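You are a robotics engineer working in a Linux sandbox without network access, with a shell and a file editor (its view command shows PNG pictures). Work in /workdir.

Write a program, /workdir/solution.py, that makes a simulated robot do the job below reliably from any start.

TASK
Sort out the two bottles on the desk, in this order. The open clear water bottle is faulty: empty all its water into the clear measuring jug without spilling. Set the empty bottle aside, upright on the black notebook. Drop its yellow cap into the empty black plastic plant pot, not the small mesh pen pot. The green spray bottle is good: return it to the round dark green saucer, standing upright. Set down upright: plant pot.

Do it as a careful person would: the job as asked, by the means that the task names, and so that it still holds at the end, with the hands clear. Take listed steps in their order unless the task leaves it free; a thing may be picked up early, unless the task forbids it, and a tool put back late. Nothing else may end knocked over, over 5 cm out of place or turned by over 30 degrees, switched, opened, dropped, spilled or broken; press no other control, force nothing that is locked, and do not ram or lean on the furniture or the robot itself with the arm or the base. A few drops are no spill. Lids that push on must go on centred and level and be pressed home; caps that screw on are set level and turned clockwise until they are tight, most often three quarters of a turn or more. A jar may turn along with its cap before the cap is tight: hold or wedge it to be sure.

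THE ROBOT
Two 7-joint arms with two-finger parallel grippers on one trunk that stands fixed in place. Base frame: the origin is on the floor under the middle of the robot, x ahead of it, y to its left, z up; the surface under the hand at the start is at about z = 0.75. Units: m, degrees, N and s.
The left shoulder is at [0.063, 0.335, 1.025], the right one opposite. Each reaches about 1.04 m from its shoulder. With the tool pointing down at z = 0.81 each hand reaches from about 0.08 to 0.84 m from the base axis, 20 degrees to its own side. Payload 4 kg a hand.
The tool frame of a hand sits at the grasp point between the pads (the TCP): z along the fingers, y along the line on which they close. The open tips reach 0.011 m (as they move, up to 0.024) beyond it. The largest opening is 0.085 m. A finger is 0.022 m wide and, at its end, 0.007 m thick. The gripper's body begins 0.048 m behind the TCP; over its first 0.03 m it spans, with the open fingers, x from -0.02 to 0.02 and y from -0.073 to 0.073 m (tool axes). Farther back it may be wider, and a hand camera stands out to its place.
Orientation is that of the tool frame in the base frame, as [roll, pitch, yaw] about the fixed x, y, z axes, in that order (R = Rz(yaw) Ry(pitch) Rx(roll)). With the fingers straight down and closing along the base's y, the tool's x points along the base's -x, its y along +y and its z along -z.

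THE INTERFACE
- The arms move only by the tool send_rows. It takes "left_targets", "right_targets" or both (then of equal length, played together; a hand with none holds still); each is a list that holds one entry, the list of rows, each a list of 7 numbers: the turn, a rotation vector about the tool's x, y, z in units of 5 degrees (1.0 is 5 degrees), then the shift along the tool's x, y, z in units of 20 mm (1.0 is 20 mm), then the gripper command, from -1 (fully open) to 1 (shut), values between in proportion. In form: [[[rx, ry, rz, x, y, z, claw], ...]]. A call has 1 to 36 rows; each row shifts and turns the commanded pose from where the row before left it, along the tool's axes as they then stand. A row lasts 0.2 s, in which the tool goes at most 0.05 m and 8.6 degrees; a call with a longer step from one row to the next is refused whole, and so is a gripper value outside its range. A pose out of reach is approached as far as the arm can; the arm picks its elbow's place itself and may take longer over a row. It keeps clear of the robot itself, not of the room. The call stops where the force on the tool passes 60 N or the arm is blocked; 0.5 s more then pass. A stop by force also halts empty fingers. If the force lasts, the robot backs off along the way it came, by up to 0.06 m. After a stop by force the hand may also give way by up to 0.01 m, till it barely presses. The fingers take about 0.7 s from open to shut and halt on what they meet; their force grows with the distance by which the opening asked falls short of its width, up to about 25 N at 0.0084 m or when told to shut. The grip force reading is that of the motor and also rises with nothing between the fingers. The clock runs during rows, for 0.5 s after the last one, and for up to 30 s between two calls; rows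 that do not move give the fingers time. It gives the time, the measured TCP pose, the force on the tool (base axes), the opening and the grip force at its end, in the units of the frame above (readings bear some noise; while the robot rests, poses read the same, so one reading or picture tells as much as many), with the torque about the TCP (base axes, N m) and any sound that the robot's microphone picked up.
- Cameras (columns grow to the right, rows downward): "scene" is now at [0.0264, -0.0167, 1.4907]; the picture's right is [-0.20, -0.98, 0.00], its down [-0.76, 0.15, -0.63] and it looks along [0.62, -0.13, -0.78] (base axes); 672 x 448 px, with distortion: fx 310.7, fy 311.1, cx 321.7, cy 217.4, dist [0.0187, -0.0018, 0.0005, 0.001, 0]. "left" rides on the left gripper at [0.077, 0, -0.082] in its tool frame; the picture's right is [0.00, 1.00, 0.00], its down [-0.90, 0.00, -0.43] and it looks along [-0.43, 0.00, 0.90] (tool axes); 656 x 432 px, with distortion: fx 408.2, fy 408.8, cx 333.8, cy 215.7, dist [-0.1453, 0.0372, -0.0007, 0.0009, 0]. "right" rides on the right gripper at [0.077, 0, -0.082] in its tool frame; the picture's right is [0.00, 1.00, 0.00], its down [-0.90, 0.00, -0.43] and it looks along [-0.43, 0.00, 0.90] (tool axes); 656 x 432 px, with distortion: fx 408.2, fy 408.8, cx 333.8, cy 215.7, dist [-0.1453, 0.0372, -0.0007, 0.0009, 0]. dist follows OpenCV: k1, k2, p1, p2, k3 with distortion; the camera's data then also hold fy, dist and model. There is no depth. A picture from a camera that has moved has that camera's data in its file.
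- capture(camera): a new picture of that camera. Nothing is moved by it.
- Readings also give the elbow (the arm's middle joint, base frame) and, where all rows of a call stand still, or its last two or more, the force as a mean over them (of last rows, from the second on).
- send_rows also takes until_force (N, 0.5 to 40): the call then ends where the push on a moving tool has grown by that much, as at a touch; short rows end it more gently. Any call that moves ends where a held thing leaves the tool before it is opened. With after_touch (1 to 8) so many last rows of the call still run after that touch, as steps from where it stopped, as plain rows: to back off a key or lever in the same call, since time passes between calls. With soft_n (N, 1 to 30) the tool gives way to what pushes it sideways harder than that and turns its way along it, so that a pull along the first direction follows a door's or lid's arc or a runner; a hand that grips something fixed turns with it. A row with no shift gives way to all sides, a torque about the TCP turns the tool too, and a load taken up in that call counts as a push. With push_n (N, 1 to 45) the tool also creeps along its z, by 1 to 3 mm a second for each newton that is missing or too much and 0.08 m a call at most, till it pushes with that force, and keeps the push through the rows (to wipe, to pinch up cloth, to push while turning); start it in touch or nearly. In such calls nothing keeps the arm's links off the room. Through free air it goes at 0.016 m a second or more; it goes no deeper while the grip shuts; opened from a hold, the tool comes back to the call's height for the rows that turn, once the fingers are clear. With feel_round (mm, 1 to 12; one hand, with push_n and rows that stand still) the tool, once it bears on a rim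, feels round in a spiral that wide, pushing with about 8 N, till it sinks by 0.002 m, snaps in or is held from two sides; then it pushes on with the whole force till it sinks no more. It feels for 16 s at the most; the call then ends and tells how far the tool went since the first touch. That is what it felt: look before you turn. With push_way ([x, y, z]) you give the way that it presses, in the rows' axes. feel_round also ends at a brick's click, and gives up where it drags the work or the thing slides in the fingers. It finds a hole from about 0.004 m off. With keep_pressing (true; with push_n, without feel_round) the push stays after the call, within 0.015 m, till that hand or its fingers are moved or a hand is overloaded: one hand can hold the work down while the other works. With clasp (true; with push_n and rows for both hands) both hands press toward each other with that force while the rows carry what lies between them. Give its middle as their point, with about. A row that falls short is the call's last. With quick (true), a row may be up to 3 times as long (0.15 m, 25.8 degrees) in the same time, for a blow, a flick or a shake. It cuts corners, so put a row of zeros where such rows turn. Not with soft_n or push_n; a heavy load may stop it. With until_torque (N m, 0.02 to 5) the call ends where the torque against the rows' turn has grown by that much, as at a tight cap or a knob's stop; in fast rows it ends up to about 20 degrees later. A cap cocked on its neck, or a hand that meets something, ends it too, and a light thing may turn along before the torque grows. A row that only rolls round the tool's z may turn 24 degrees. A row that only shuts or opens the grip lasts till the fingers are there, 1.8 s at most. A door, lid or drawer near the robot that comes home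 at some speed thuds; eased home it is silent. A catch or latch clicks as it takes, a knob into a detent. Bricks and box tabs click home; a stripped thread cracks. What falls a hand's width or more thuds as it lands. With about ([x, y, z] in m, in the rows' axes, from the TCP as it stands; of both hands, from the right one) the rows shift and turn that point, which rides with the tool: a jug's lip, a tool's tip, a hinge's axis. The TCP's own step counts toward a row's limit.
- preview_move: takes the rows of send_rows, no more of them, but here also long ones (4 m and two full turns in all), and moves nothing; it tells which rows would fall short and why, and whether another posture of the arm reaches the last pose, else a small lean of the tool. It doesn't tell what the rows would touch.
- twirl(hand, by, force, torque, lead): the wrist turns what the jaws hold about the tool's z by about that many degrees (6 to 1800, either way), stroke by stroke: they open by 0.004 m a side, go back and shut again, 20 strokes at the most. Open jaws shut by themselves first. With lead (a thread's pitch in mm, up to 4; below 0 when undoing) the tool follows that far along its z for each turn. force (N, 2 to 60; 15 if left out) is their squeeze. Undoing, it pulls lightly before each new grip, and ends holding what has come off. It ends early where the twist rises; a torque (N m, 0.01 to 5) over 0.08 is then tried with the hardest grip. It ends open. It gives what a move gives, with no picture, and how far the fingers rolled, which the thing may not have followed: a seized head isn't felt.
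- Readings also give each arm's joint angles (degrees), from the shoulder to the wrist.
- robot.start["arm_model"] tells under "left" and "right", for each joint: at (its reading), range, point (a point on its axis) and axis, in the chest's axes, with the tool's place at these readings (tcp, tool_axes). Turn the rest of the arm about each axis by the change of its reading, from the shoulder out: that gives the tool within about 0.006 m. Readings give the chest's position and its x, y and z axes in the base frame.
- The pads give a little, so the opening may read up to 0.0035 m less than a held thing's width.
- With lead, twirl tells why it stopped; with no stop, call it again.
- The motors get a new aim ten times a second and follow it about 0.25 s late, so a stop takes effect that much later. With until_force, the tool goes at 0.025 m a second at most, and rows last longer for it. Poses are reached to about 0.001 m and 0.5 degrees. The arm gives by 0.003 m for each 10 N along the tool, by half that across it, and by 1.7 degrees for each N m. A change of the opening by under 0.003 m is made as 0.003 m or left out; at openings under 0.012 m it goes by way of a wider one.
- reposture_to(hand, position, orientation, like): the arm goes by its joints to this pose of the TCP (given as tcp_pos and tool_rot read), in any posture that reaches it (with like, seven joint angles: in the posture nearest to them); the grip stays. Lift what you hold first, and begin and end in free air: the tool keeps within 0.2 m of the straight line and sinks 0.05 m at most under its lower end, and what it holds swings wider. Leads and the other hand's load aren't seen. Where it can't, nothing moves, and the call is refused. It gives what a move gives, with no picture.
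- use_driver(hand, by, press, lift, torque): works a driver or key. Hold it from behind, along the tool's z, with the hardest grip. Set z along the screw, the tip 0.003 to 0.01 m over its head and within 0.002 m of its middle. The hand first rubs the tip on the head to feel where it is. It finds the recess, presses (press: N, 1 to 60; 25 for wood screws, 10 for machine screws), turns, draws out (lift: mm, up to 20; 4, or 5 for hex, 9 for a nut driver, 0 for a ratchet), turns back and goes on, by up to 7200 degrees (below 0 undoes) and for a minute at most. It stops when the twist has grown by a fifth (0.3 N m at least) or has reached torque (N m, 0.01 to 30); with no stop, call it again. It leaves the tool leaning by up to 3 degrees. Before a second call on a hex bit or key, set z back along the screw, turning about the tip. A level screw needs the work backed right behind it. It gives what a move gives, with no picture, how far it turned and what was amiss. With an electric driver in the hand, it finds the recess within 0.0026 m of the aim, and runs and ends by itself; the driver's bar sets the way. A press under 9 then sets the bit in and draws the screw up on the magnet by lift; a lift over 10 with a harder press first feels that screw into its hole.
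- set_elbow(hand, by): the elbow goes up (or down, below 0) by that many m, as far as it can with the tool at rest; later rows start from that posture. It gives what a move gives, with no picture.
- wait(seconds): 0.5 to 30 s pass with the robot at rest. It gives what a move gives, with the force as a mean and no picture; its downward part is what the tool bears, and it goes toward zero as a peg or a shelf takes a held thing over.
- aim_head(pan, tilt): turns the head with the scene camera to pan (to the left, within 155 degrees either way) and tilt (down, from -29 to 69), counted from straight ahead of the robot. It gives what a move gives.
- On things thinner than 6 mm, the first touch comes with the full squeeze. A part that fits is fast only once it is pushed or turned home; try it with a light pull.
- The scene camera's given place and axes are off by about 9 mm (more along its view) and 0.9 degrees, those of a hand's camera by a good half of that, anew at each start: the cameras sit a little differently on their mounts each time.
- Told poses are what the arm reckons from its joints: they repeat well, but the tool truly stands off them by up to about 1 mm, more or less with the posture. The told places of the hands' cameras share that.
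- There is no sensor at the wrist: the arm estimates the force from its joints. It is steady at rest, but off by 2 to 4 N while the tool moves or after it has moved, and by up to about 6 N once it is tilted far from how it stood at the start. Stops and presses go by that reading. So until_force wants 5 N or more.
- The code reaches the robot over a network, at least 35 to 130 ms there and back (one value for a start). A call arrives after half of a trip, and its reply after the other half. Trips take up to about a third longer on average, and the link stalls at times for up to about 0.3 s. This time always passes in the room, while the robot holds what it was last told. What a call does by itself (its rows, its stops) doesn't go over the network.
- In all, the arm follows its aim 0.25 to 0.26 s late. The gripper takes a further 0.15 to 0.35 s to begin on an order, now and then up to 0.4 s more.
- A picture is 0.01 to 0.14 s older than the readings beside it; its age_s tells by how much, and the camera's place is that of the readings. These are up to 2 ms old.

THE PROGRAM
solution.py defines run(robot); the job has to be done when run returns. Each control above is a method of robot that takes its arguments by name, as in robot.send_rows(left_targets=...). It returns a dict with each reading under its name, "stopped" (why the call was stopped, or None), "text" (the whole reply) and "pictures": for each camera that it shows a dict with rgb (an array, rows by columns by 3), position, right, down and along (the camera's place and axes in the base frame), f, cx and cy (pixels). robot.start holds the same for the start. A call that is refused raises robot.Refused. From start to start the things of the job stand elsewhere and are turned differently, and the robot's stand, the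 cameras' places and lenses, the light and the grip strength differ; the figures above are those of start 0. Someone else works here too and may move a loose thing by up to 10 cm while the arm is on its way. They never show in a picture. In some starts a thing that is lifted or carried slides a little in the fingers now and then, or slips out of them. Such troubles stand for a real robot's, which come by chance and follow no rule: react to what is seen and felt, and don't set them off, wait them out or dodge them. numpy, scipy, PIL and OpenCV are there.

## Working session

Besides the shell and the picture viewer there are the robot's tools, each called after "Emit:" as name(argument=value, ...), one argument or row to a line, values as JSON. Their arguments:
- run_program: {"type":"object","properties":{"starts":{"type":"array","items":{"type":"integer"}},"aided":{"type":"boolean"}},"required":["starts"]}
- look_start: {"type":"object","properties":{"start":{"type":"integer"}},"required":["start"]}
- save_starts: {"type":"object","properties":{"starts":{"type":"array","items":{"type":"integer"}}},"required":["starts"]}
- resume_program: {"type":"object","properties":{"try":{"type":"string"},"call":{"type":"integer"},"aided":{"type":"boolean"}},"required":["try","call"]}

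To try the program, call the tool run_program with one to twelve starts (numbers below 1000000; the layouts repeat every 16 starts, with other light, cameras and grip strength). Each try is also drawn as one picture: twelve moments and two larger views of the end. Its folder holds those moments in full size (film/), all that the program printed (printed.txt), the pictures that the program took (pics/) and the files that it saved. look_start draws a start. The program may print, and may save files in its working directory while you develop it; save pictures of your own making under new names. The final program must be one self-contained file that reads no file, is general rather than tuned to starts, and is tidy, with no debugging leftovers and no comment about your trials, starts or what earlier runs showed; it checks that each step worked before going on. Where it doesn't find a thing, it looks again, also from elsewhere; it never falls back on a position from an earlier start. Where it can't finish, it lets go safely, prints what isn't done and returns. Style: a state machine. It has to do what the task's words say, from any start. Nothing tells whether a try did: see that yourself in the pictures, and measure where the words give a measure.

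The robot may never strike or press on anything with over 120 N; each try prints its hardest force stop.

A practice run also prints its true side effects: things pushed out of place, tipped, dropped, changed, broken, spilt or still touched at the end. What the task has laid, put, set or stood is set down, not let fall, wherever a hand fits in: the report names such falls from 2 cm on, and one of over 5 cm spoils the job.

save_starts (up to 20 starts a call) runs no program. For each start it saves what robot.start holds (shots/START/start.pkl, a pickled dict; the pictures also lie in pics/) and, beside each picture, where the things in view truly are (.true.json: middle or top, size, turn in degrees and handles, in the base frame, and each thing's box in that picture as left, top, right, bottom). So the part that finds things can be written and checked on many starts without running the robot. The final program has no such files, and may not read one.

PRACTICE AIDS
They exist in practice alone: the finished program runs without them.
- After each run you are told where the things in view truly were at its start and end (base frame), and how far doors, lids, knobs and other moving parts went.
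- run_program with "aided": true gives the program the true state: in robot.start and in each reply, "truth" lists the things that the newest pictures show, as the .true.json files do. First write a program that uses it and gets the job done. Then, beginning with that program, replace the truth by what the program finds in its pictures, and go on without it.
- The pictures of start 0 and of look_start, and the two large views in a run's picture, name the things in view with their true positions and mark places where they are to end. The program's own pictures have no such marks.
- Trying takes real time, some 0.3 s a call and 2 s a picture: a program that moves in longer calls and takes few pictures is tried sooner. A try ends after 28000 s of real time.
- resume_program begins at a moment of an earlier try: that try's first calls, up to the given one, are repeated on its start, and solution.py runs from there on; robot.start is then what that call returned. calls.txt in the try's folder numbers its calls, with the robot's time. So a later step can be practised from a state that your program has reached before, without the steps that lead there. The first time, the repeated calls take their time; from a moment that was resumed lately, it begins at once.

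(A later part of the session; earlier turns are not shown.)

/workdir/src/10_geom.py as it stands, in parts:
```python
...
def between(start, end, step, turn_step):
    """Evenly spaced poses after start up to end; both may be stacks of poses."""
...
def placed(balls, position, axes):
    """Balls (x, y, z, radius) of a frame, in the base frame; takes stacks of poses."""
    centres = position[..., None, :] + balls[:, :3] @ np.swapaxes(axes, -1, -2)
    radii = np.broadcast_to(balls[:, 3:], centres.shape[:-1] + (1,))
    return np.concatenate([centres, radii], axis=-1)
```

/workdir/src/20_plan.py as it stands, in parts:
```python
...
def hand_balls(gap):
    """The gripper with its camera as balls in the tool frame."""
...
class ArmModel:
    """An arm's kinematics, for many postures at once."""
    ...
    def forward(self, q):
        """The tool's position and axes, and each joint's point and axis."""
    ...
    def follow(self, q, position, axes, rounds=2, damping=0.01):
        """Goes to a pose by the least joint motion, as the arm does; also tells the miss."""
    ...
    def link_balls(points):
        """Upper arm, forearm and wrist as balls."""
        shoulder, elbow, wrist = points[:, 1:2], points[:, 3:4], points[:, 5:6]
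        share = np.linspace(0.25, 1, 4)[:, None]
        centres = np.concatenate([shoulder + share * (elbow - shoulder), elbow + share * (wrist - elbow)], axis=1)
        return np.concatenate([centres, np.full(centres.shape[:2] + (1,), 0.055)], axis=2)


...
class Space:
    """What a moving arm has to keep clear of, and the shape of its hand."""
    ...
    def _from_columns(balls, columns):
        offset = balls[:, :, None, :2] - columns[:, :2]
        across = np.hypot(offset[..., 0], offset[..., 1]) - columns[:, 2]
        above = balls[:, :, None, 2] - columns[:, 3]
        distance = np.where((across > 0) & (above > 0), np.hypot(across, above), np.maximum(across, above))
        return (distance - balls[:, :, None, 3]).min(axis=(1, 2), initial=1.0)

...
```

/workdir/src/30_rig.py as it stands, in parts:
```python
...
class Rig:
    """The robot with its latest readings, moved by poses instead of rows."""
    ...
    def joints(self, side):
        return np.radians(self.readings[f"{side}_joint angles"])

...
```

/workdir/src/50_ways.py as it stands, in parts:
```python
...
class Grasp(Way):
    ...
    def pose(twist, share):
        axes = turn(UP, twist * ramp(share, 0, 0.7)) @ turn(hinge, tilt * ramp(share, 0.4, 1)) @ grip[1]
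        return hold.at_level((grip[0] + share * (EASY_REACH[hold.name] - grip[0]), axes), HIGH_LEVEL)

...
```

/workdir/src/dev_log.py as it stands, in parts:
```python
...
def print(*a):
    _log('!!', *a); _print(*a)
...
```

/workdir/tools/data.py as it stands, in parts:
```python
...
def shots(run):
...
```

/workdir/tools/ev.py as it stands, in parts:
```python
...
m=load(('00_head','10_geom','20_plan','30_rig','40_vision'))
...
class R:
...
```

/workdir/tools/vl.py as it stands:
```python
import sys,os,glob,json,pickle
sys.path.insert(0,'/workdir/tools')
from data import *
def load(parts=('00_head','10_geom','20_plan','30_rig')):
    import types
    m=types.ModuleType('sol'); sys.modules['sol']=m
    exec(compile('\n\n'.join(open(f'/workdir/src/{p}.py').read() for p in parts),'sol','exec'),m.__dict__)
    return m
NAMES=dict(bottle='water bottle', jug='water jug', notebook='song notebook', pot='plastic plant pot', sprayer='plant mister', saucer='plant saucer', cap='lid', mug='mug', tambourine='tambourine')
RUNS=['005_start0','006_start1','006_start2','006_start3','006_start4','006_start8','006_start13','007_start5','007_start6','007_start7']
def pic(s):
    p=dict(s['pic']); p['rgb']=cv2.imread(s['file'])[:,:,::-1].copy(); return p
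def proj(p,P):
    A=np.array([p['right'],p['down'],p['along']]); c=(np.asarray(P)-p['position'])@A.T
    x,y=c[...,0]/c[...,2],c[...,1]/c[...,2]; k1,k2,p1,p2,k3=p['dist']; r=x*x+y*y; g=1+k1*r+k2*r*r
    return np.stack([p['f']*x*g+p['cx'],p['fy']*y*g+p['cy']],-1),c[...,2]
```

Emit:
run_program(
  starts=[59,55,56,57,58,60,61,62,63,64],
  aided=true,
)

```text
start 59: the program ran to its end; ended at 268 s after 102 calls; force stops 0; side effects: none; picture: runs/015_start59/film.png
truly, at the start (base frame, m): water bottle middle [0.703, -0.205, 0.856], turned 168.0 degrees; water jug middle [0.591, 0.076, 0.822], turned -150.0 degrees; song notebook middle [0.839, 0.303, 0.756], turned 96.0 degrees; lid middle [0.67, 0.47, 0.756], turned -90.0 degrees; plastic plant pot middle [0.568, 0.328, 0.81], turned 28.0 degrees; plant mister middle [0.884, -0.345, 0.862], turned 134.0 degrees; plant saucer middle [0.57, -0.394, 0.76], turned 74.0 degrees
truly, at the end (base frame, m): water bottle middle [0.842, 0.314, 0.869], turned -168.0 degrees; water jug middle [0.591, 0.076, 0.822], turned -150.0 degrees; song notebook middle [0.839, 0.303, 0.756], turned 96.0 degrees; lid middle [0.571, 0.326, 0.76], turned -110.0 degrees; plastic plant pot middle [0.568, 0.328, 0.81], turned 28.0 degrees; plant mister middle [0.572, -0.403, 0.867], turned 105.0 degrees; plant saucer middle [0.57, -0.394, 0.76], turned 74.0 degrees; plant mister trigger middle [0.58, -0.433, 0.935], turned to -0.0 degrees (shut 0.0, open 20.0)
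truly, parts that move: f four piano key turns from 0 (shut) to 2 (open) degrees: -0 at the start, -0 to -0 on the way, -0 at the end; g four piano key turns from 0 (shut) to 2 (open) degrees: -0 at the start, -0 to -0 on the way, -0 at the end; e four piano key turns from 0 (shut) to 2 (open) degrees: -0 at the start, -0 to -0 on the way, -0 at the end; a four piano key turns from 0 (shut) to 2 (open) degrees: -0 at the start, -0 to -0 on the way, -0 at the end; d four piano key turns from 0 (shut) to 2 (open) degrees: -0 at the start, -0 to -0 on the way, -0 at the end; c four piano key turns from 0 (shut) to 2 (open) degrees: -0 at the start, -0 to -0 on the way, -0 at the end; b four piano key turns from 0 (shut) to 2 (open) degrees: -0 at the start, -0 to -0 on the way, -0 at the end; b three piano key turns from 0 (shut) to 2 (open) degrees: -0 at the start, -0 to -0 on the way, -0 at the end

start 55: the program ran to its end; ended at 245 s after 103 calls; force stops 0; side effects: none; picture: runs/015_start55/film.png
truly, at the start (base frame, m): water bottle middle [0.45, -0.033, 0.856], turned 114.0 degrees; water jug middle [0.503, 0.143, 0.822], turned -127.0 degrees; song notebook middle [0.732, 0.291, 0.756], turned -95.0 degrees; lid middle [0.57, 0.42, 0.756], turned -90.0 degrees; plastic plant pot middle [0.445, 0.331, 0.81], turned 93.0 degrees; plant mister middle [0.792, -0.315, 0.862], turned -24.0 degrees; plant saucer middle [0.478, -0.375, 0.76], turned -136.0 degrees
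truly, at the end (base frame, m): water bottle middle [0.731, 0.293, 0.869], turned 153.0 degrees; water jug middle [0.503, 0.143, 0.822], turned -127.0 degrees; song notebook middle [0.732, 0.291, 0.756], turned -95.0 degrees; lid middle [0.445, 0.331, 0.76], turned -136.0 degrees; plastic plant pot middle [0.445, 0.331, 0.81], turned 93.0 degrees; plant mister middle [0.475, -0.368, 0.867], turned -60.0 degrees; plant saucer middle [0.478, -0.375, 0.76], turned -136.0 degrees; plant mister trigger middle [0.46, -0.341, 0.935], turned to -0.0 degrees (shut 0.0, open 20.0); tambourine middle [0.755, -0.59, 0.774], turned -90.0 degrees
truly, parts that move: plant mister trigger turns from 0 (shut) to 20 (open) degrees: -0 at the start, -0 to -0 on the way, -0 at the end; f two piano key turns from 0 (shut) to 2 (open) degrees: -0 at the start, -0 to -0 on the way, -0 at the end; g two piano key turns from 0 (shut) to 2 (open) degrees: -0 at the start, -0 to -0 on the way, -0 at the end; a two piano key turns from 0 (shut) to 2 (open) degrees: -0 at the start, -0 to -0 on the way, -0 at the end; e two piano key turns from 0 (shut) to 2 (open) degrees: -0 at the start, -0 to -0 on the way, -0 at the end; d two piano key turns from 0 (shut) to 2 (open) degrees: -0 at the start, -0 to -0 on the way, -0 at the end; b two piano key turns from 0 (shut) to 2 (open) degrees: -0 at the start, -0 to -0 on the way, -0 at the end; c two piano key turns from 0 (shut) to 2 (open) degrees: -0 at the start, -0 to -0 on the way, -0 at the end

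start 56: the program ran to its end; ended at 234 s after 96 calls; force stops 0; side effects: none; picture: runs/015_start56/film.png
truly, at the start (base frame, m): water bottle middle [0.557, -0.32, 0.856], turned 31.0 degrees; water jug middle [0.527, 0.016, 0.822], turned 174.0 degrees; song notebook middle [0.779, 0.199, 0.756], turned -90.0 degrees; lid middle [0.62, 0.42, 0.756], turned -90.0 degrees; plastic plant pot middle [0.566, 0.257, 0.81], turned 82.0 degrees; plant mister middle [0.866, -0.347, 0.862], turned 80.0 degrees; plant saucer middle [0.51, -0.603, 0.76], turned 101.0 degrees
truly, at the end (base frame, m): water bottle middle [0.781, 0.204, 0.869], turned 25.0 degrees; water jug middle [0.527, 0.016, 0.822], turned 174.0 degrees; song notebook middle [0.779, 0.199, 0.756], turned -90.0 degrees; plastic plant pot middle [0.566, 0.257, 0.81], turned 82.0 degrees; plant mister middle [0.503, -0.602, 0.867], turned 45.0 degrees; plant saucer middle [0.51, -0.603, 0.76], turned 101.0 degrees; plant mister trigger middle [0.481, -0.624, 0.935], turned to -0.0 degrees (shut 0.0, open 20.0)
truly, parts that move: plant mister trigger turns from 0 (shut) to 20 (open) degrees: -0 at the start, -0 to -0 on the way, -0 at the end; b three piano key turns from 0 (shut) to 2 (open) degrees: -0 at the start, -0 to -0 on the way, -0 at the end; a three piano key turns from 0 (shut) to 2 (open) degrees: -0 at the start, -0 to -0 on the way, -0 at the end; c four piano key turns from 0 (shut) to 2 (open) degrees: -0 at the start, -0 to -0 on the way, -0 at the end; g three piano key turns from 0 (shut) to 2 (open) degrees: -0 at the start, -0 to -0 on the way, -0 at the end; d four piano key turns from 0 (shut) to 2 (open) degrees: -0 at the start,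 -0 to -0 on the way, -0 at the end; f three piano key turns from 0 (shut) to 2 (open) degrees: -0 at the start, -0 to -0 on the way, -0 at the end; e four piano key turns from 0 (shut) to 2 (open) degrees: -0 at the start, -0 to -0 on the way, -0 at the end

start 57: the program ran to its end; ended at 240 s after 95 calls; force stops 0; side effects: none; picture: runs/015_start57/film.png
truly, at the start (base frame, m): water bottle middle [0.525, -0.321, 0.856], turned 135.0 degrees; water jug middle [0.579, 0.047, 0.822], turned 38.0 degrees; song notebook middle [0.86, 0.23, 0.756], turned -10.0 degrees; lid middle [0.67, 0.42, 0.756], turned -90.0 degrees; plastic plant pot middle [0.598, 0.239, 0.81], turned -104.0 degrees; plant mister middle [0.858, -0.328, 0.862], turned -173.0 degrees; plant saucer middle [0.591, -0.53, 0.76], turned -15.0 degrees
truly, at the end (base frame, m): water bottle middle [0.867, 0.235, 0.869], turned 170.0 degrees; water jug middle [0.579, 0.047, 0.822], turned 38.0 degrees; song notebook middle [0.86, 0.23, 0.756], turned -10.0 degrees; plastic plant pot middle [0.598, 0.239, 0.81], turned -104.0 degrees; plant mister middle [0.6, -0.524, 0.867], turned -165.0 degrees; plant saucer middle [0.591, -0.53, 0.76], turned -15.0 degrees; plant mister trigger middle [0.629, -0.516, 0.935], turned to -0.0 degrees (shut 0.0, open 20.0)
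truly, parts that move: plant mister trigger turns from 0 (shut) to 20 (open) degrees: -0 at the start, -0 to -0 on the way, -0 at the end; g three piano key turns from 0 (shut) to 2 (open) degrees: -0 at the start, -0 to -0 on the way, -0 at the end; a three piano key turns from 0 (shut) to 2 (open) degrees: -0 at the start, -0 to -0 on the way, -0 at the end; f three piano key turns from 0 (shut) to 2 (open) degrees: -0 at the start, -0 to -0 on the way, -0 at the end; b three piano key turns from 0 (shut) to 2 (open) degrees: -0 at the start, -0 to -0 on the way, -0 at the end; e three piano key turns from 0 (shut) to 2 (open) degrees: -0 at the start, -0 to -0 on the way, -0 at the end; c four piano key turns from 0 (shut) to 2 (open) degrees: -0 at the start, -0 to -0 on the way, -0 at the end; d three piano key turns from 0 (shut) to 2 (open) degrees: -0 at the start, -0 to -0 on the way, -0 at the end

start 58: the program ran to its end; ended at 290 s after 115 calls; force stops 0; side effects: nursery pot was pushed out of place; picture: runs/015_start58/film.png
truly, at the start (base frame, m): water bottle middle [0.468, -0.079, 0.856], turned -139.0 degrees; water jug middle [0.516, 0.173, 0.822], turned 23.0 degrees; song notebook middle [0.76, 0.23, 0.756], turned -10.0 degrees; lid middle [0.57, 0.42, 0.756], turned -90.0 degrees; plastic plant pot middle [0.457, 0.4, 0.81], turned -78.0 degrees; plant mister middle [0.764, -0.422, 0.862], turned 84.0 degrees; plant saucer middle [0.478, -0.378, 0.76], turned -104.0 degrees
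truly, at the end (base frame, m): water bottle middle [0.753, 0.229, 0.869], turned -60.0 degrees; water jug middle [0.516, 0.173, 0.822], turned 23.0 degrees; song notebook middle [0.76, 0.23, 0.756], turned -10.0 degrees; lid middle [0.485, 0.469, 0.76], turned -47.0 degrees; plastic plant pot middle [0.48, 0.472, 0.81], turned -79.0 degrees; plant mister middle [0.477, -0.363, 0.867], turned 90.0 degrees; plant saucer middle [0.478, -0.378, 0.76], turned -104.0 degrees; plant mister trigger middle [0.477, -0.394, 0.935], turned to -0.0 degrees (shut 0.0, open 20.0)
truly, parts that move: plant mister trigger turns from 0 (shut) to 20 (open) degrees: -0 at the start, -0 to -0 on the way, -0 at the end; a three piano key turns from 0 (shut) to 2 (open) degrees: -0 at the start, -0 to -0 on the way, -0 at the end; g three piano key turns from 0 (shut) to 2 (open) degrees: -0 at the start, -0 to -0 on the way, -0 at the end; b three piano key turns from 0 (shut) to 2 (open) degrees: -0 at the start, -0 to -0 on the way, -0 at the end; f three piano key turns from 0 (shut) to 2 (open) degrees: -0 at the start, -0 to -0 on the way, -0 at the end; c four piano key turns from 0 (shut) to 2 (open) degrees: -0 at the start, -0 to -0 on the way, -0 at the end; e three piano key turns from 0 (shut) to 2 (open) degrees: -0 at the start, -0 to -0 on the way, -0 at the end; d four piano key turns from 0 (shut) to 2 (open) degrees: -0 at the start, -0 to -0 on the way, -0 at the end
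take_cap: the left hand met something on its way in

start 60: the program ran to its end; ended at 239 s after 94 calls; force stops 0; side effects: none; picture: runs/015_start60/film.png
truly, at the start (base frame, m): water bottle middle [0.658, -0.256, 0.856], turned -135.0 degrees; water jug middle [0.603, 0.044, 0.822], turned -121.0 degrees; song notebook middle [0.823, 0.196, 0.756], turned 7.0 degrees; lid middle [0.62, 0.37, 0.756], turned -90.0 degrees; plastic plant pot middle [0.503, 0.273, 0.81], turned -6.0 degrees; plant mister middle [0.862, -0.476, 0.862], turned -157.0 degrees; plant saucer middle [0.538, -0.564, 0.76], turned 168.0 degrees
truly, at the end (base frame, m): water bottle middle [0.829, 0.203, 0.869], turned -119.0 degrees; water jug middle [0.603, 0.044, 0.822], turned -121.0 degrees; song notebook middle [0.823, 0.196, 0.756], turned 7.0 degrees; lid middle [0.503, 0.273, 0.76], turned -90.0 degrees; plastic plant pot middle [0.503, 0.273, 0.81], turned -6.0 degrees; plant mister middle [0.541, -0.555, 0.867], turned -150.0 degrees; plant saucer middle [0.538, -0.564, 0.76], turned 168.0 degrees; plant mister trigger middle [0.568, -0.539, 0.935], turned to -0.0 degrees (shut 0.0, open 20.0)
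truly, parts that move: plant mister trigger turns from 0 (shut) to 20 (open) degrees: -0 at the start, -0 to -0 on the way, -0 at the end; d six piano key turns from 0 (shut) to 2 (open) degrees: -0 at the start, -0 to -0 on the way, -0 at the end; c six piano key turns from 0 (shut) to 2 (open) degrees: -0 at the start, -0 to -0 on the way, -0 at the end; b five piano key turns from 0 (shut) to 2 (open) degrees: -0 at the start, -0 to -0 on the way, -0 at the end; e six piano key turns from 0 (shut) to 2 (open) degrees: -0 at the start, -0 to -0 on the way, -0 at the end; f six piano key turns from 0 (shut) to 2 (open) degrees: -0 at the start, -0 to -0 on the way, -0 at the end; g six piano key turns from 0 (shut) to 2 (open) degrees: -0 at the start, -0 to -0 on the way, -0 at the end; g three piano key turns from 0 (shut) to 2 (open) degrees: -0 at the start, -0 to -0 on the way, -0 at the end

start 61: the program ran to its end; ended at 234 s after 94 calls; force stops 0; side effects: none; picture: runs/015_start61/film.png
truly, at the start (base frame, m): water bottle middle [0.426, -0.038, 0.856], turned -119.0 degrees; water jug middle [0.536, 0.122, 0.822], turned -62.0 degrees; song notebook middle [0.734, 0.329, 0.756], turned -5.0 degrees; lid middle [0.57, 0.47, 0.756], turned -90.0 degrees; plastic plant pot middle [0.442, 0.421, 0.81], turned 171.0 degrees; plant mister middle [0.724, -0.336, 0.862], turned -22.0 degrees; plant saucer middle [0.525, -0.237, 0.76], turned -110.0 degrees
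truly, at the end (base frame, m): water bottle middle [0.738, 0.333, 0.869], turned -90.0 degrees; water jug middle [0.536, 0.122, 0.822], turned -62.0 degrees; song notebook middle [0.734, 0.329, 0.756], turned -5.0 degrees; lid middle [0.448, 0.425, 0.76], turned -132.0 degrees; plastic plant pot middle [0.442, 0.421, 0.81], turned 171.0 degrees; plant mister middle [0.516, -0.23, 0.867], turned -15.0 degrees; plant saucer middle [0.525, -0.237, 0.76], turned -110.0 degrees; plant mister trigger middle [0.486, -0.222, 0.935], turned to -0.0 degrees (shut 0.0, open 20.0); tambourine middle [0.755, -0.541, 0.774], turned -90.0 degrees; computer mouse middle [0.75, 0.5, 0.769], turned -82.0 degrees
truly, parts that move: plant mister trigger turns from 0 (shut) to 20 (open) degrees: -0 at the start, -0 to -0 on the way, -0 at the end; d five piano key turns from 0 (shut) to 2 (open) degrees: -0 at the start, -0 to -0 on the way, -0 at the end; f five piano key turns from 0 (shut) to 2 (open) degrees: -0 at the start, -0 to -0 on the way, -0 at the end; e five piano key turns from 0 (shut) to 2 (open) degrees: -0 at the start, -0 to -0 on the way, -0 at the end; c five piano key turns from 0 (shut) to 2 (open) degrees: -0 at the start, -0 to -0 on the way, -0 at the end; b four piano key turns from 0 (shut) to 2 (open) degrees: -0 at the start, -0 to -0 on the way, -0 at the end; g five piano key turns from 0 (shut) to 2 (open) degrees: -0 at the start, -0 to -0 on the way, -0 at the end; f three piano key turns from 0 (shut) to 2 (open) degrees: -0 at the start, -0 to -0 on the way, -0 at the end

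start 62: the program ran to its end; ended at 236 s after 96 calls; force stops 0; side effects: none; picture: runs/015_start62/film.png
truly, at the start (base frame, m): water bottle middle [0.471, -0.332, 0.856], turned 76.0 degrees; water jug middle [0.507, -0.019, 0.822], turned 146.0 degrees; song notebook middle [0.74, 0.205, 0.756], turned 10.0 degrees; lid middle [0.57, 0.37, 0.756], turned -90.0 degrees; plastic plant pot middle [0.444, 0.309, 0.81], turned -93.0 degrees; plant mister middle [0.814, -0.325, 0.862], turned 135.0 degrees; plant saucer middle [0.482, -0.568, 0.76], turned -12.0 degrees
truly, at the end (base frame, m): water bottle middle [0.74, 0.217, 0.869], turned 64.0 degrees; water jug middle [0.507, -0.019, 0.822], turned 146.0 degrees; song notebook middle [0.74, 0.205, 0.756], turned 10.0 degrees; lid middle [0.445, 0.309, 0.76], turned -111.0 degrees; plastic plant pot middle [0.444, 0.309, 0.81], turned -93.0 degrees; plant mister middle [0.479, -0.575, 0.867], turned 75.0 degrees; plant saucer middle [0.482, -0.568, 0.76], turned -12.0 degrees; plant mister trigger middle [0.471, -0.604, 0.935], turned to -0.0 degrees (shut 0.0, open 20.0); tambourine middle [0.755, -0.641, 0.774], turned -90.0 degrees
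truly, parts that move: plant mister trigger turns from 0 (shut) to 20 (open) degrees: -0 at the start, -0 to -0 on the way, -0 at the end; f three piano key turns from 0 (shut) to 2 (open) degrees: -0 at the start, -0 to -0 on the way, -0 at the end; g three piano key turns from 0 (shut) to 2 (open) degrees: -0 at the start, -0 to -0 on the way, -0 at the end; e three piano key turns from 0 (shut) to 2 (open) degrees: -0 at the start, -0 to -0 on the way, -0 at the end; a three piano key turns from 0 (shut) to 2 (open) degrees: -0 at the start, -0 to -0 on the way, -0 at the end; d three piano key turns from 0 (shut) to 2 (open) degrees: -0 at the start, -0 to -0 on the way, -0 at the end; b three piano key turns from 0 (shut) to 2 (open) degrees: -0 at the start, -0 to -0 on the way, -0 at the end; c three piano key turns from 0 (shut) to 2 (open) degrees: -0 at the start, -0 to -0 on the way, -0 at the end

start 63: the program ran to its end; ended at 272 s after 108 calls; force stops 0; side effects: none; picture: runs/015_start63/film.png
truly, at the start (base frame, m): water bottle middle [0.607, -0.075, 0.856], turned -146.0 degrees; water jug middle [0.611, 0.093, 0.822], turned 104.0 degrees; song notebook middle [0.81, 0.23, 0.756], turned -10.0 degrees; lid middle [0.62, 0.42, 0.756], turned -90.0 degrees; plastic plant pot middle [0.517, 0.279, 0.81], turned -172.0 degrees; plant mister middle [0.823, -0.38, 0.862], turned -165.0 degrees; plant saucer middle [0.572, -0.298, 0.76], turned 88.0 degrees
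truly, at the end (base frame, m): water bottle middle [0.799, 0.238, 0.869], turned -134.0 degrees; water jug middle [0.611, 0.093, 0.822], turned 104.0 degrees; song notebook middle [0.81, 0.23, 0.756], turned -10.0 degrees; lid middle [0.518, 0.279, 0.76], turned -130.0 degrees; plastic plant pot middle [0.517, 0.279, 0.81], turned -172.0 degrees; plant mister middle [0.569, -0.311, 0.867], turned -151.0 degrees; plant saucer middle [0.572, -0.298, 0.759], turned 88.0 degrees; plant mister trigger middle [0.595, -0.296, 0.935], turned to -0.0 degrees (shut 0.0, open 20.0)
truly, parts that move: b three piano key turns from 0 (shut) to 2 (open) degrees: -0 at the start, -0 to -0 on the way, -0 at the end; c four piano key turns from 0 (shut) to 2 (open) degrees: -0 at the start, -0 to -0 on the way, -0 at the end; d four piano key turns from 0 (shut) to 2 (open) degrees: -0 at the start, -0 to -0 on the way, -0 at the end; a three piano key turns from 0 (shut) to 2 (open) degrees: -0 at the start, -0 to -0 on the way, -0 at the end; e four piano key turns from 0 (shut) to 2 (open) degrees: -0 at the start, -0 to -0 on the way, -0 at the end; g three piano key turns from 0 (shut) to 2 (open) degrees: -0 at the start, -0 to -0 on the way, -0 at the end; f four piano key turns from 0 (shut) to 2 (open) degrees: -0 at the start, -0 to -0 on the way, -0 at the end; f three piano key turns from 0 (shut) to 2 (open) degrees: -0 at the start, -0 to -0 on the way, -0 at the end

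start 64: the program ran to its end; ended at 877 s after 317 calls; force stops 0; side effects: mister tipped; picture: runs/015_start64/film.png
truly, at the start (base frame, m): water bottle middle [0.576, -0.103, 0.856], turned 54.0 degrees; water jug middle [0.526, 0.12, 0.822], turned -134.0 degrees; song notebook middle [0.76, 0.28, 0.756], turned -10.0 degrees; lid middle [0.57, 0.47, 0.756], turned -90.0 degrees; plastic plant pot middle [0.554, 0.331, 0.81], turned 122.0 degrees; plant mister middle [0.643, -0.216, 0.862], turned 16.0 degrees; plant saucer middle [0.48, -0.55, 0.76], turned -94.0 degrees; plant mister trigger middle [0.613, -0.225, 0.93], turned to -0.0 degrees (shut 0.0, open 20.0)
truly, at the end (base frame, m): water bottle middle [0.757, 0.287, 0.869], turned 108.0 degrees; water jug middle [0.526, 0.12, 0.822], turned -134.0 degrees; song notebook middle [0.76, 0.28, 0.756], turned -10.0 degrees; lid middle [0.553, 0.33, 0.76], turned -38.0 degrees; plastic plant pot middle [0.554, 0.331, 0.81], turned 122.0 degrees; plant mister middle [0.472, -0.6, 0.782], turned -1.0 degrees; plant saucer middle [0.481, -0.547, 0.76], turned -94.0 degrees; plant mister trigger middle [0.44, -0.667, 0.782], turned to -0.0 degrees (shut 0.0, open 20.0); computer mouse middle [0.75, 0.5, 0.769], turned -82.0 degrees
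truly, parts that move: plant mister trigger turns from 0 (shut) to 20 (open) degrees: -0 at the start, -0 to -0 on the way, -0 at the end; f five piano key turns from 0 (shut) to 2 (open) degrees: -0 at the start, -0 to -0 on the way, -0 at the end; e five piano key turns from 0 (shut) to 2 (open) degrees: -0 at the start, -0 to -0 on the way, -0 at the end; d five piano key turns from 0 (shut) to 2 (open) degrees: -0 at the start, -0 to -0 on the way, -0 at the end; g five piano key turns from 0 (shut) to 2 (open) degrees: -0 at the start, -0 to -0 on the way, -0 at the end; a five piano key turns from 0 (shut) to 2 (open) degrees: -0 at the start, -0 to -0 on the way, -0 at the end; b five piano key turns from 0 (shut) to 2 (open) degrees: -0 at the start, -0 to -0 on the way, -0 at the end; c six piano key turns from 0 (shut) to 2 (open) degrees: -0 at the start, -0 to -0 on the way, -0 at the end
take_cap: the left hand was stopped: stopped in row 6 (left hand): the held thing left the tool; the commanded pose is now the measured one
stand_sprayer: the right hand was stopped: stopped in row 9 (right hand): the held thing left the tool; the commanded pose is now the measured one
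take_sprayer: the sprayer has moved
survey: the sprayer does not stand on the saucer
survey: the sprayer does not stand on the saucer
survey: the sprayer does not stand on the saucer
take_sprayer: the sprayer has moved
take_sprayer: the sprayer has moved
take_sprayer: the right hand was stopped: stopped in row 5 (right hand): the held thing left the tool; the commanded pose is now the measured one
take_sprayer: the sprayer has moved
take_sprayer: the sprayer has moved
Not done: stand the spray bottle on the saucer.
```

```bash
cd /workdir; python3 tools/brief.py 015_start58; grep -n "== state take_cap" -A22 runs/015_start58/log.txt | cut -c1-220 | head -90
```

```text
===== 015_start58 real 1182
   take_cap CHANGE plastic plant pot [0.457, 0.4, 0.81] -> [0.483, 0.472, 0.811] tilt 2 yaw -80.0
   take_cap !! take_cap: the left hand met something on its way in
   survey CHANGE plastic plant pot [0.483, 0.472, 0.811] -> [0.48, 0.472, 0.81] tilt 0 yaw -79.0
   plan [(-60, 114), (-60, 114), ((-60, 114), 0), -20] ease 0.58
   stand_sprayer as_held sprayer [(array([ 0.001,  0.004, -2.229]), 0.5256804260872294), (array([ 0.008,  0.006, -5.817]), 0.6968656132512769)] CHANGED
   low pot 99 note 88 sauc 105 mug 71 tamb 83 spra 81 bott 73 jug 74 cap 84 bott* 86 jug** 78 note* 76 cap** 105 pot** 91 spra* 63 sauc* 111
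91:== state take_cap 708
92-  plan [(-120, 66), (-120, 66), ((-120, 66), 0), -180] ease 0.66
93-# 52 reposture_to left  t 159.4 [0.5339, 0.488, 1.0305] [109 -67  88  68  27  93  84] gap 0.0852 0.0 F [1.0, -0.5, 0.1]  
94-# 53 reposture_to left  t 161.5 [0.5821, 0.4432, 1.0138] [137 -61 105  46  37 110 112] gap 0.0852 0.1 F [0.7, 1.3, -1.0]  
95-# 54 capture left shot 15
96-  find cap 1 1.09/0.54 [0.569 0.419 0.75 ] yaw -14 err [-1. -1.  0.]
97-# 55 send_rows left 1 t 162.9 [0.582, 0.4432, 1.0138] [137 -61 105  46  37 110 112] gap 0.0603 0.1 F [0.6, 1.2, -1.1]  
98-# 56 send_rows left 9 t 165.3 [0.5887, 0.4519, 0.8482] [133 -72 108  60  44  93 112] gap 0.0609 2.2 F [0.9, 1.4, 12.1]  
99-  CHANGE plastic plant pot [0.457, 0.4, 0.81] -> [0.483, 0.472, 0.811] tilt 2 yaw -80.0 
100-# 57 capture left shot 16
101-  find cap 1 1.12/0.55 [0.571 0.42  0.75 ] yaw 39 err [ 1. -0.  0.]
102-# 58 send_rows left 17 t 166.9 [0.5904, 0.4523, 0.8461] [134 -73 108  59  44  94 111] gap 0.0603 0.0 F [0.7, -0.6, 0.2] stopped in row 4 (left hand): the force on the tool changed by as much as was asked; the command
103-!! take_cap: the left hand met something on its way in
104-== state recover 770
105-# 59 send_rows left 1 t 168.1 [0.5907, 0.4529, 0.8461] [134 -73 108  59  44  94 111] gap 0.0804 0.0 F [0.2, 0.8, -0.5]  
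106-# 60 send_rows left 15 t 172.2 [0.6041, 0.4754, 1.0305] [150 -57 151  25   8 118 132] gap 0.0804 0.1 F [0.4, -0.4, -1.3]  {'left hand out of reach, approached as far as the arm can': 'row 14 (row 14: joint 6 at its e
107-# 61 send_rows left 1 t 173.3 [0.6043, 0.4762, 1.0305] [150 -57 151  25   8 118 132] gap 0.0852 0.1 F [-0.2, -0.3, -0.9]  
108-# 62 send_rows right 1 t 174.1 [0.438, -0.5204, 1.1315] [-63  26  -1  88 -53 100 125] gap 0.0852 0.0 F [1.7, -0.4, 1.4]  
109-== state survey 789
110-# 63 reposture_to left  t 177.0 [0.511, 0.5588, 1.1324] [108 -48 141  57 -32 104 106] gap 0.0852 0.1 F [1.6, -0.9, -0.3]  
111-# 64 aim_head right  t 178.0 [0.4381, -0.5203, 1.1315] [-63  26  -1  88 -53 100 125] gap 0.0852 0.0 F [1.5, 0.3, 0.4]  
112-  CHANGE plastic plant pot [0.483, 0.472, 0.811] -> [0.48, 0.472, 0.81] tilt 0 yaw -79.0 
113-# 65 capture scene shot 17
--
125:== state take_cap 833
126-  plan [(-60, 114), (-60, 114), ((-60, 114), 0), -20] ease 0.58
127-# 68 reposture_to left  t 193.3 [0.4376, 0.4425, 1.4046] [ 78 -13 102  47 -22 104  88] gap 0.0852 0.0 F [2.0, -0.4, -0.2]  
128-# 69 reposture_to left  t 195.8 [0.5497, 0.2362, 1.3168] [ 51  26  72  38 -19 106  74] gap 0.0852 0.0 F [-1.7, -1.4, 0.9]  
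129-# 70 reposture_to left  t 198.2 [0.6588, 0.265, 0.9465] [ 22  63  37  29 -12 107  58] gap 0.0852 0.2 F [-0.3, 0.6, 0.6]  
130-# 71 capture left shot 20
131-  find cap 1 1.05/0.66 [0.57  0.418 0.75 ] yaw -11 err [-0. -2.  0.]
132-# 72 send_rows left 1 t 199.8 [0.6589, 0.2649, 0.9468] [ 22  63  37  29 -12 107  58] gap 0.0603 0.0 F [-0.2, 0.5, 0.7]  
133-# 73 send_rows left 9 t 202.2 [0.5883, 0.3857, 0.8415] [22 54 36 72 -8 71 67] gap 0.0603 0.0 F [-1.9, 0.6, 0.8]  
134-# 74 capture left shot 21
135-  find cap 1 1.11/0.64 [0.571 0.418 0.75 ] yaw 4 err [ 1. -2.  0.]
136-# 75 send_rows left 16 t 206.1 [0.5748, 0.4097, 0.7764] [ 21  58  35  78 -10  62  68] gap 0.0603 0.1 F [0.1, 0.6, 2.0]  
137-# 76 send_rows left 1 t 208.0 [0.5748, 0.4097, 0.7765] [ 21  58  35  78 -10  62  68] gap 0.0312 33.7 F [-0.1, 0.5, 2.2]  
138-# 77 send_rows left 13 t 211.2 [0.5752, 0.4093, 0.9629] [22 45 40 67 -4 84 72] gap 0.0312 34.7 F [0.7, 0.2, -0.1]  
139-== state drop_cap 934
140-# 78 send_rows left 8 t 213.4 [0.4797, 0.4714, 0.9952] [ 14  25  48  91 -19  72  57] gap 0.0312 33.5 F [0.2, 1.1, 0.3]  
141-  CHANGE lid [0.57, 0.42, 0.756] -> [0.478, 0.472, 0.972] tilt 24 yaw -51.0 inhand [-2.  0.  1.] tilt 24
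142-# 79 capture left shot 22
143-  find pot 1 0.91 [0.479 0.473 0.75 ] yaw -2 err [-1.  1.  0.]
144-# 80 send_rows left 9 t 216.0 [0.4799, 0.4731, 0.875] [  9  34  42 103 -28  54  66] gap 0.0312 34.5 F [-0.7, -0.5, 2.4]  
145-# 81 send_rows left 1 t 217.4 [0.4798, 0.473, 0.875] [  9  34  42 103 -28  54  66] gap 0.0603 0.0 F [-0.4, -0.3, 1.9]  
146-# 82 send_rows left 13 t 220.5 [0.4796, 0.473, 1.0552] [ 13  22  48  83 -16  82  55] gap 0.0603 0.1 F [0.1, 0.0, -0.2]  
147-# 83 send_rows left 1 t 221.9 [0.4797, 0.473, 1.055] [ 13  22  48  83 -16  82  55] gap 0.0852 0.0 F [0.2, 0.5, 0.3]  
```

```bash
cd /workdir && grep -n "find pot" runs/015_start58/log.txt; sed -n 72,92p runs/015_start58/log.txt | cut -c1-200; python3 tools/data.py 015_start58:12,13,15,16,17,18 2 760; ls runs/015_start58/film
```

```text
10:  find pot 3 0.99 [0.458 0.4   0.75 ] yaw -22 err [1. 0. 0.]
82:  find pot 3 1.12 [0.457 0.4   0.75 ] yaw -17 err [-0.  0.  0.]
116:  find pot 3 1.01 [0.48  0.472 0.75 ] yaw 22 err [ 0. -0.  0.]
143:  find pot 1 0.91 [0.479 0.473 0.75 ] yaw -2 err [-1.  1.  0.]
158:  find pot 3 1.07 [0.479 0.472 0.75 ] yaw 12 err [-1. -0.  0.]
203:  find pot 3 1.04 [0.479 0.472 0.75 ] yaw -8 err [-1.  0.  0.]
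# 44 send_rows left 14 t 132.6 [0.6997, 0.1777, 0.9992] [  43   47    8   79 -112  -67   60] gap 0.0852 0.1 F [-0.7, -1.1, 1.4]  
== state survey 653
# 45 reposture_to left  t 135.7 [0.6606, 0.0782, 1.5107] [ 52   6  23  83 -66 -19  58] gap 0.0852 0.0 F [-2.5, -1.3, 1.8]  
# 46 reposture_to left  t 139.7 [0.4891, 0.2955, 1.5563] [ 42 -23  46  86 -64  45  82] gap 0.0852 0.1 F [-1.9, -1.0, 1.2]  
# 47 reposture_to left  t 144.8 [0.4379, 0.5207, 1.1317] [ 79 -75  66  90  22  76  54] gap 0.0852 0.0 F [-0.1, -1.3, 0.0]  
# 48 aim_head right  t 145.8 [0.438, -0.5204, 1.1315] [-63  26  -1  88 -53 100 125] gap 0.0852 0.0 F [2.4, -1.0, 1.0]  
  CHANGE water bottle [0.757, 0.225, 0.905] -> [0.753, 0.229, 0.869] tilt 0 yaw -60.0 
# 49 capture scene shot 12
# 50 capture left shot 13
# 51 capture right shot 14
  find pot 3 1.12 [0.457 0.4   0.75 ] yaw -17 err [-0.  0.  0.]
  find notebook 3 0.97 [0.761 0.23  0.75 ] yaw -10 err [ 1. -0.  0.]
  find saucer 3 1.23 [ 0.476 -0.377  0.75 ] yaw 11 err [-2.  1. -1.]
  find mug 3 0.81 [0.75  0.036 0.75 ] yaw 8 err [-0. -0.  0.]
  find tambourine 3 0.99 [ 0.747 -0.589  0.75 ] yaw -22
  find sprayer 3 0.94 [ 0.759 -0.411  0.75 ] yaw 90 err [-6.  1.  1.] dyaw 6
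  find bottle 3 0.80 [0.752 0.23  0.763] yaw 24 err [-1.  1.  0.]
  find jug 3 0.85 [0.502 0.17  0.75 ] yaw 20 err [1. 3. 1.] dyaw -2
  find cap 3 0.97/0.51 [0.568 0.42  0.75 ] yaw -12 err [-2. -0.  0.]
== state take_cap 708
  plan [(-120, 66), (-120, 66), ((-120, 66), 0), -180] ease 0.66
00_0s.png
01_11s.png
02_56s.png
03_77s.png
04_99s.png
05_119s.png
06_145s.png
07_168s.png
08_193s.png
09_241s.png
10_270s.png
11_290s.png
```

View /workdir/view/b.jpg

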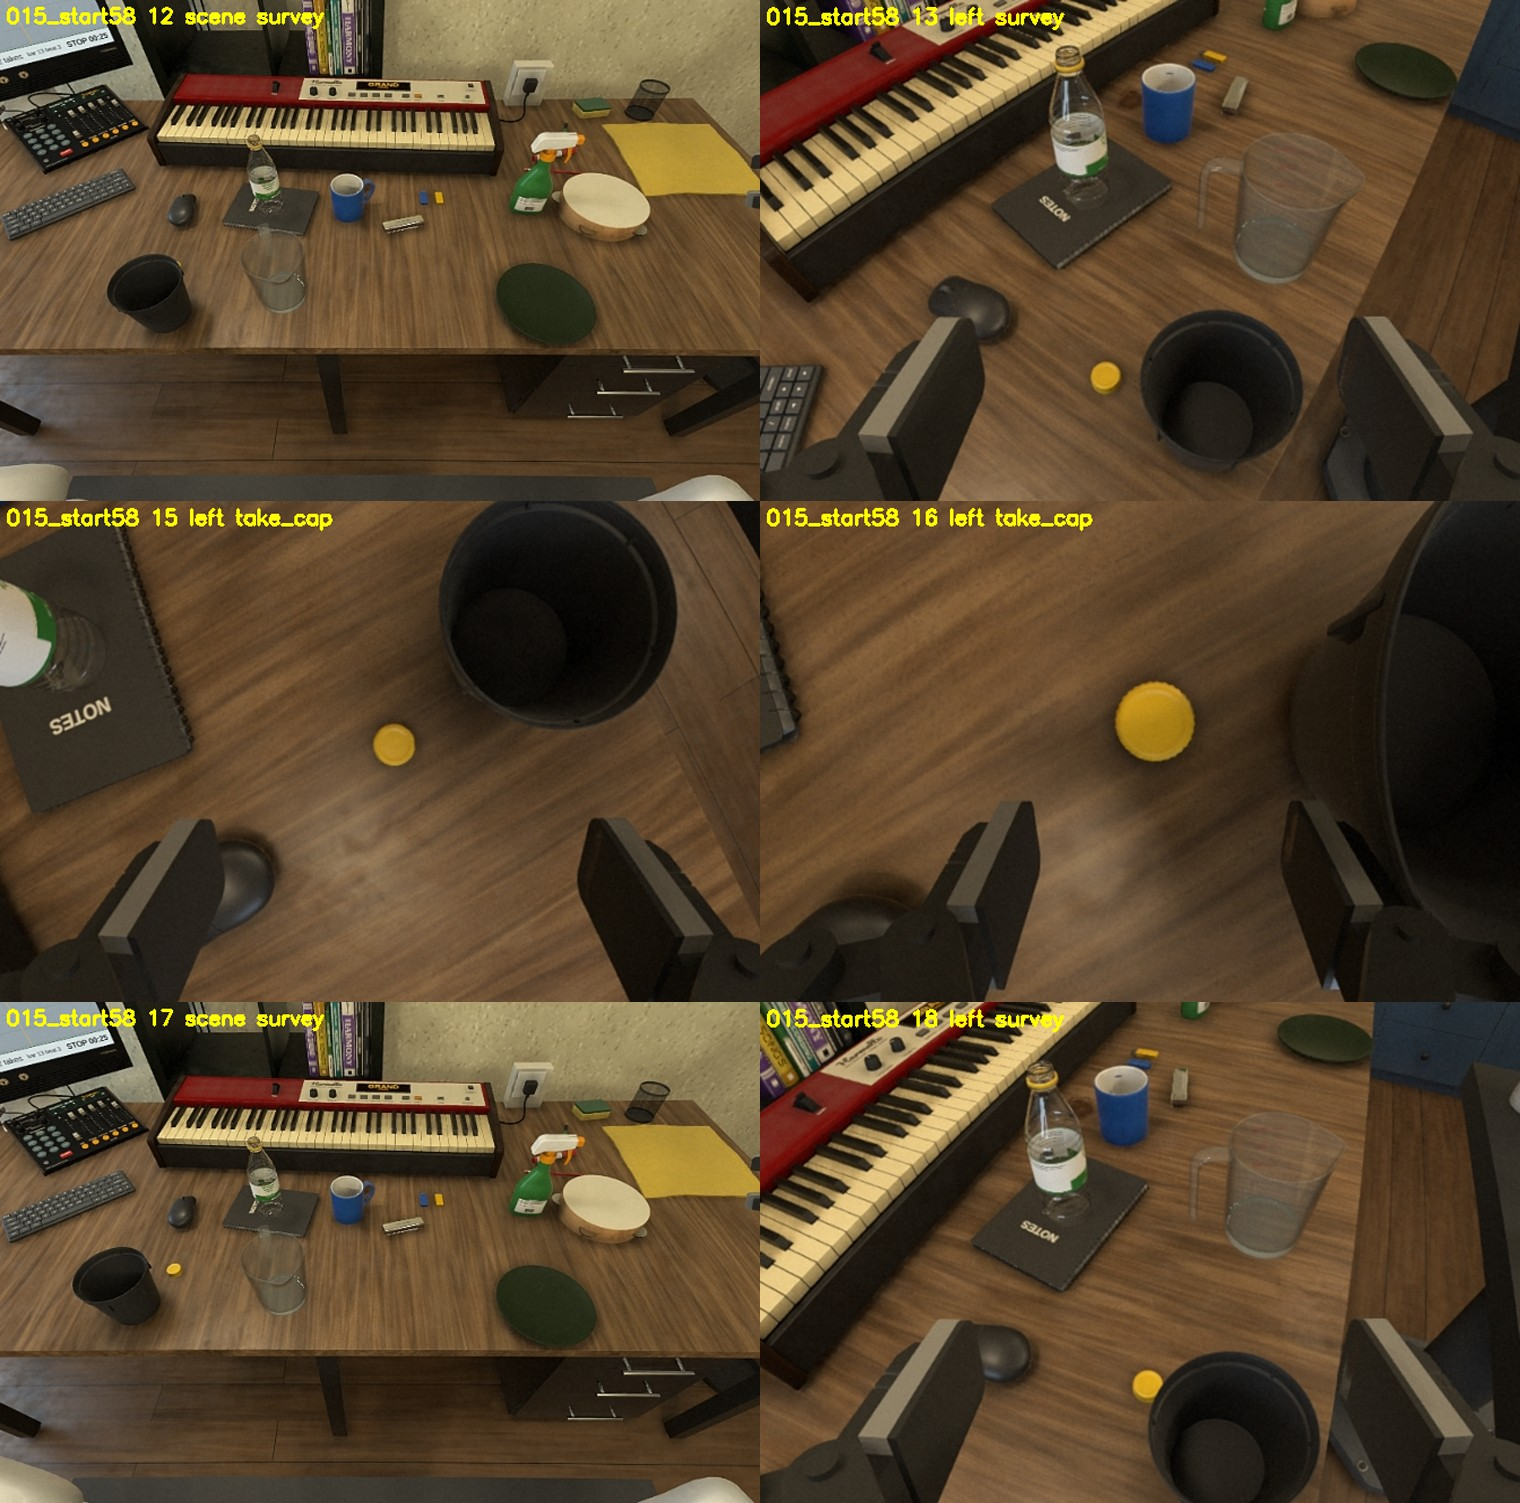

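```bash
cd /workdir && ls runs/015_start58; sed -n 50,60p runs/015_start58/calls.txt | cut -c1-250; cat > /tmp/p.py <<'E'
import sys; sys.path.insert(0,'tools')
from ev import *
D=shots('015_start58'); rig=m.Rig(R(D))
S=D['shots']
rig.readings=S[15]['readings']; a=rig.pose('left'); q=rig.joints('left')
rig.readings=S[16]['readings']; b=rig.pose('left')
arm=rig.arms['left']
for c in ((0.457,0.4),(0.483,0.472)):
  qq=q[None]
  for p,Rr in m.between(a,b,0.02,5):
    qq,_=arm.follow(qq,p,Rr); at,fr,pts,_=arm.forward(qq)
    col=np.array([[*c,0.065,0.87]])
    hb=m.placed(m.hand_balls(0.06),at,fr)
    d=[m.Space._from_columns(hb[:,i:i+1],col)[0] for i in range(hb.shape[1])]
    print(c,p,'hand %.3f'%min(d),m.hand_balls(0.06)[np.argmin(d)],'links %.3f'%m.Space._from_columns(m.ArmModel.link_balls(pts),col)[0])
E
python3 /tmp/p.py; python3 -c "
import cv2,numpy as np
a=[cv2.imread('/workdir/runs/015_start58/film/'+f) for f in ('06_145s.png','07_168s.png')]
print(a[0].shape); cv2.imwrite('/workdir/view/b.jpg',np.hstack(a))"
```

```text
calls.txt
film
film.png
log.txt
pics
printed.txt
shots.pkl
solution.py
50 146.0 s capture
51 146.1 s capture
52 159.4 s reposture_to
53 161.5 s reposture_to
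54 161.6 s capture
55 162.9 s send_rows
56 165.3 s send_rows
57 165.4 s capture
58 166.9 s send_rows
59 168.1 s send_rows
60 172.2 s send_rows
(0.457, 0.4) [0.58 0.44 1.  ] hand 0.120 [0.   0.03 0.   0.01] links 0.268
(0.457, 0.4) [0.58 0.45 0.98] hand 0.103 [0.   0.03 0.   0.01] links 0.266
(0.457, 0.4) [0.58 0.45 0.96] hand 0.088 [0.   0.03 0.   0.01] links 0.263
(0.457, 0.4) [0.59 0.45 0.94] hand 0.073 [0.   0.03 0.   0.01] links 0.260
(0.457, 0.4) [0.59 0.45 0.92] hand 0.060 [0.   0.03 0.   0.01] links 0.257
(0.457, 0.4) [0.59 0.45 0.9 ] hand 0.050 [0.   0.03 0.   0.01] links 0.254
(0.457, 0.4) [0.59 0.45 0.89] hand 0.045 [0.   0.03 0.   0.01] links 0.250
(0.457, 0.4) [0.59 0.45 0.87] hand 0.045 [0.   0.03 0.   0.01] links 0.246
(0.457, 0.4) [0.59 0.45 0.85] hand 0.046 [ 0.    0.04 -0.03  0.02] links 0.242
(0.483, 0.472) [0.58 0.44 1.  ] hand 0.111 [0.   0.03 0.   0.01] links 0.282
(0.483, 0.472) [0.58 0.45 0.98] hand 0.093 [0.   0.03 0.   0.01] links 0.279
(0.483, 0.472) [0.58 0.45 0.96] hand 0.074 [0.   0.03 0.   0.01] links 0.276
(0.483, 0.472) [0.59 0.45 0.94] hand 0.056 [0.   0.03 0.   0.01] links 0.273
(0.483, 0.472) [0.59 0.45 0.92] hand 0.038 [0.   0.03 0.   0.01] links 0.269
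(0.483, 0.472) [0.59 0.45 0.9 ] hand 0.020 [0.   0.03 0.   0.01] links 0.263
(0.483, 0.472) [0.59 0.45 0.89] hand 0.004 [0.   0.03 0.   0.01] links 0.252
(0.483, 0.472) [0.59 0.45 0.87] hand -0.001 [0.   0.03 0.   0.01] links 0.238
(0.483, 0.472) [0.59 0.45 0.85] hand -0.008 [ 0.    0.04 -0.03  0.02] links 0.223
(400, 640, 3)
```

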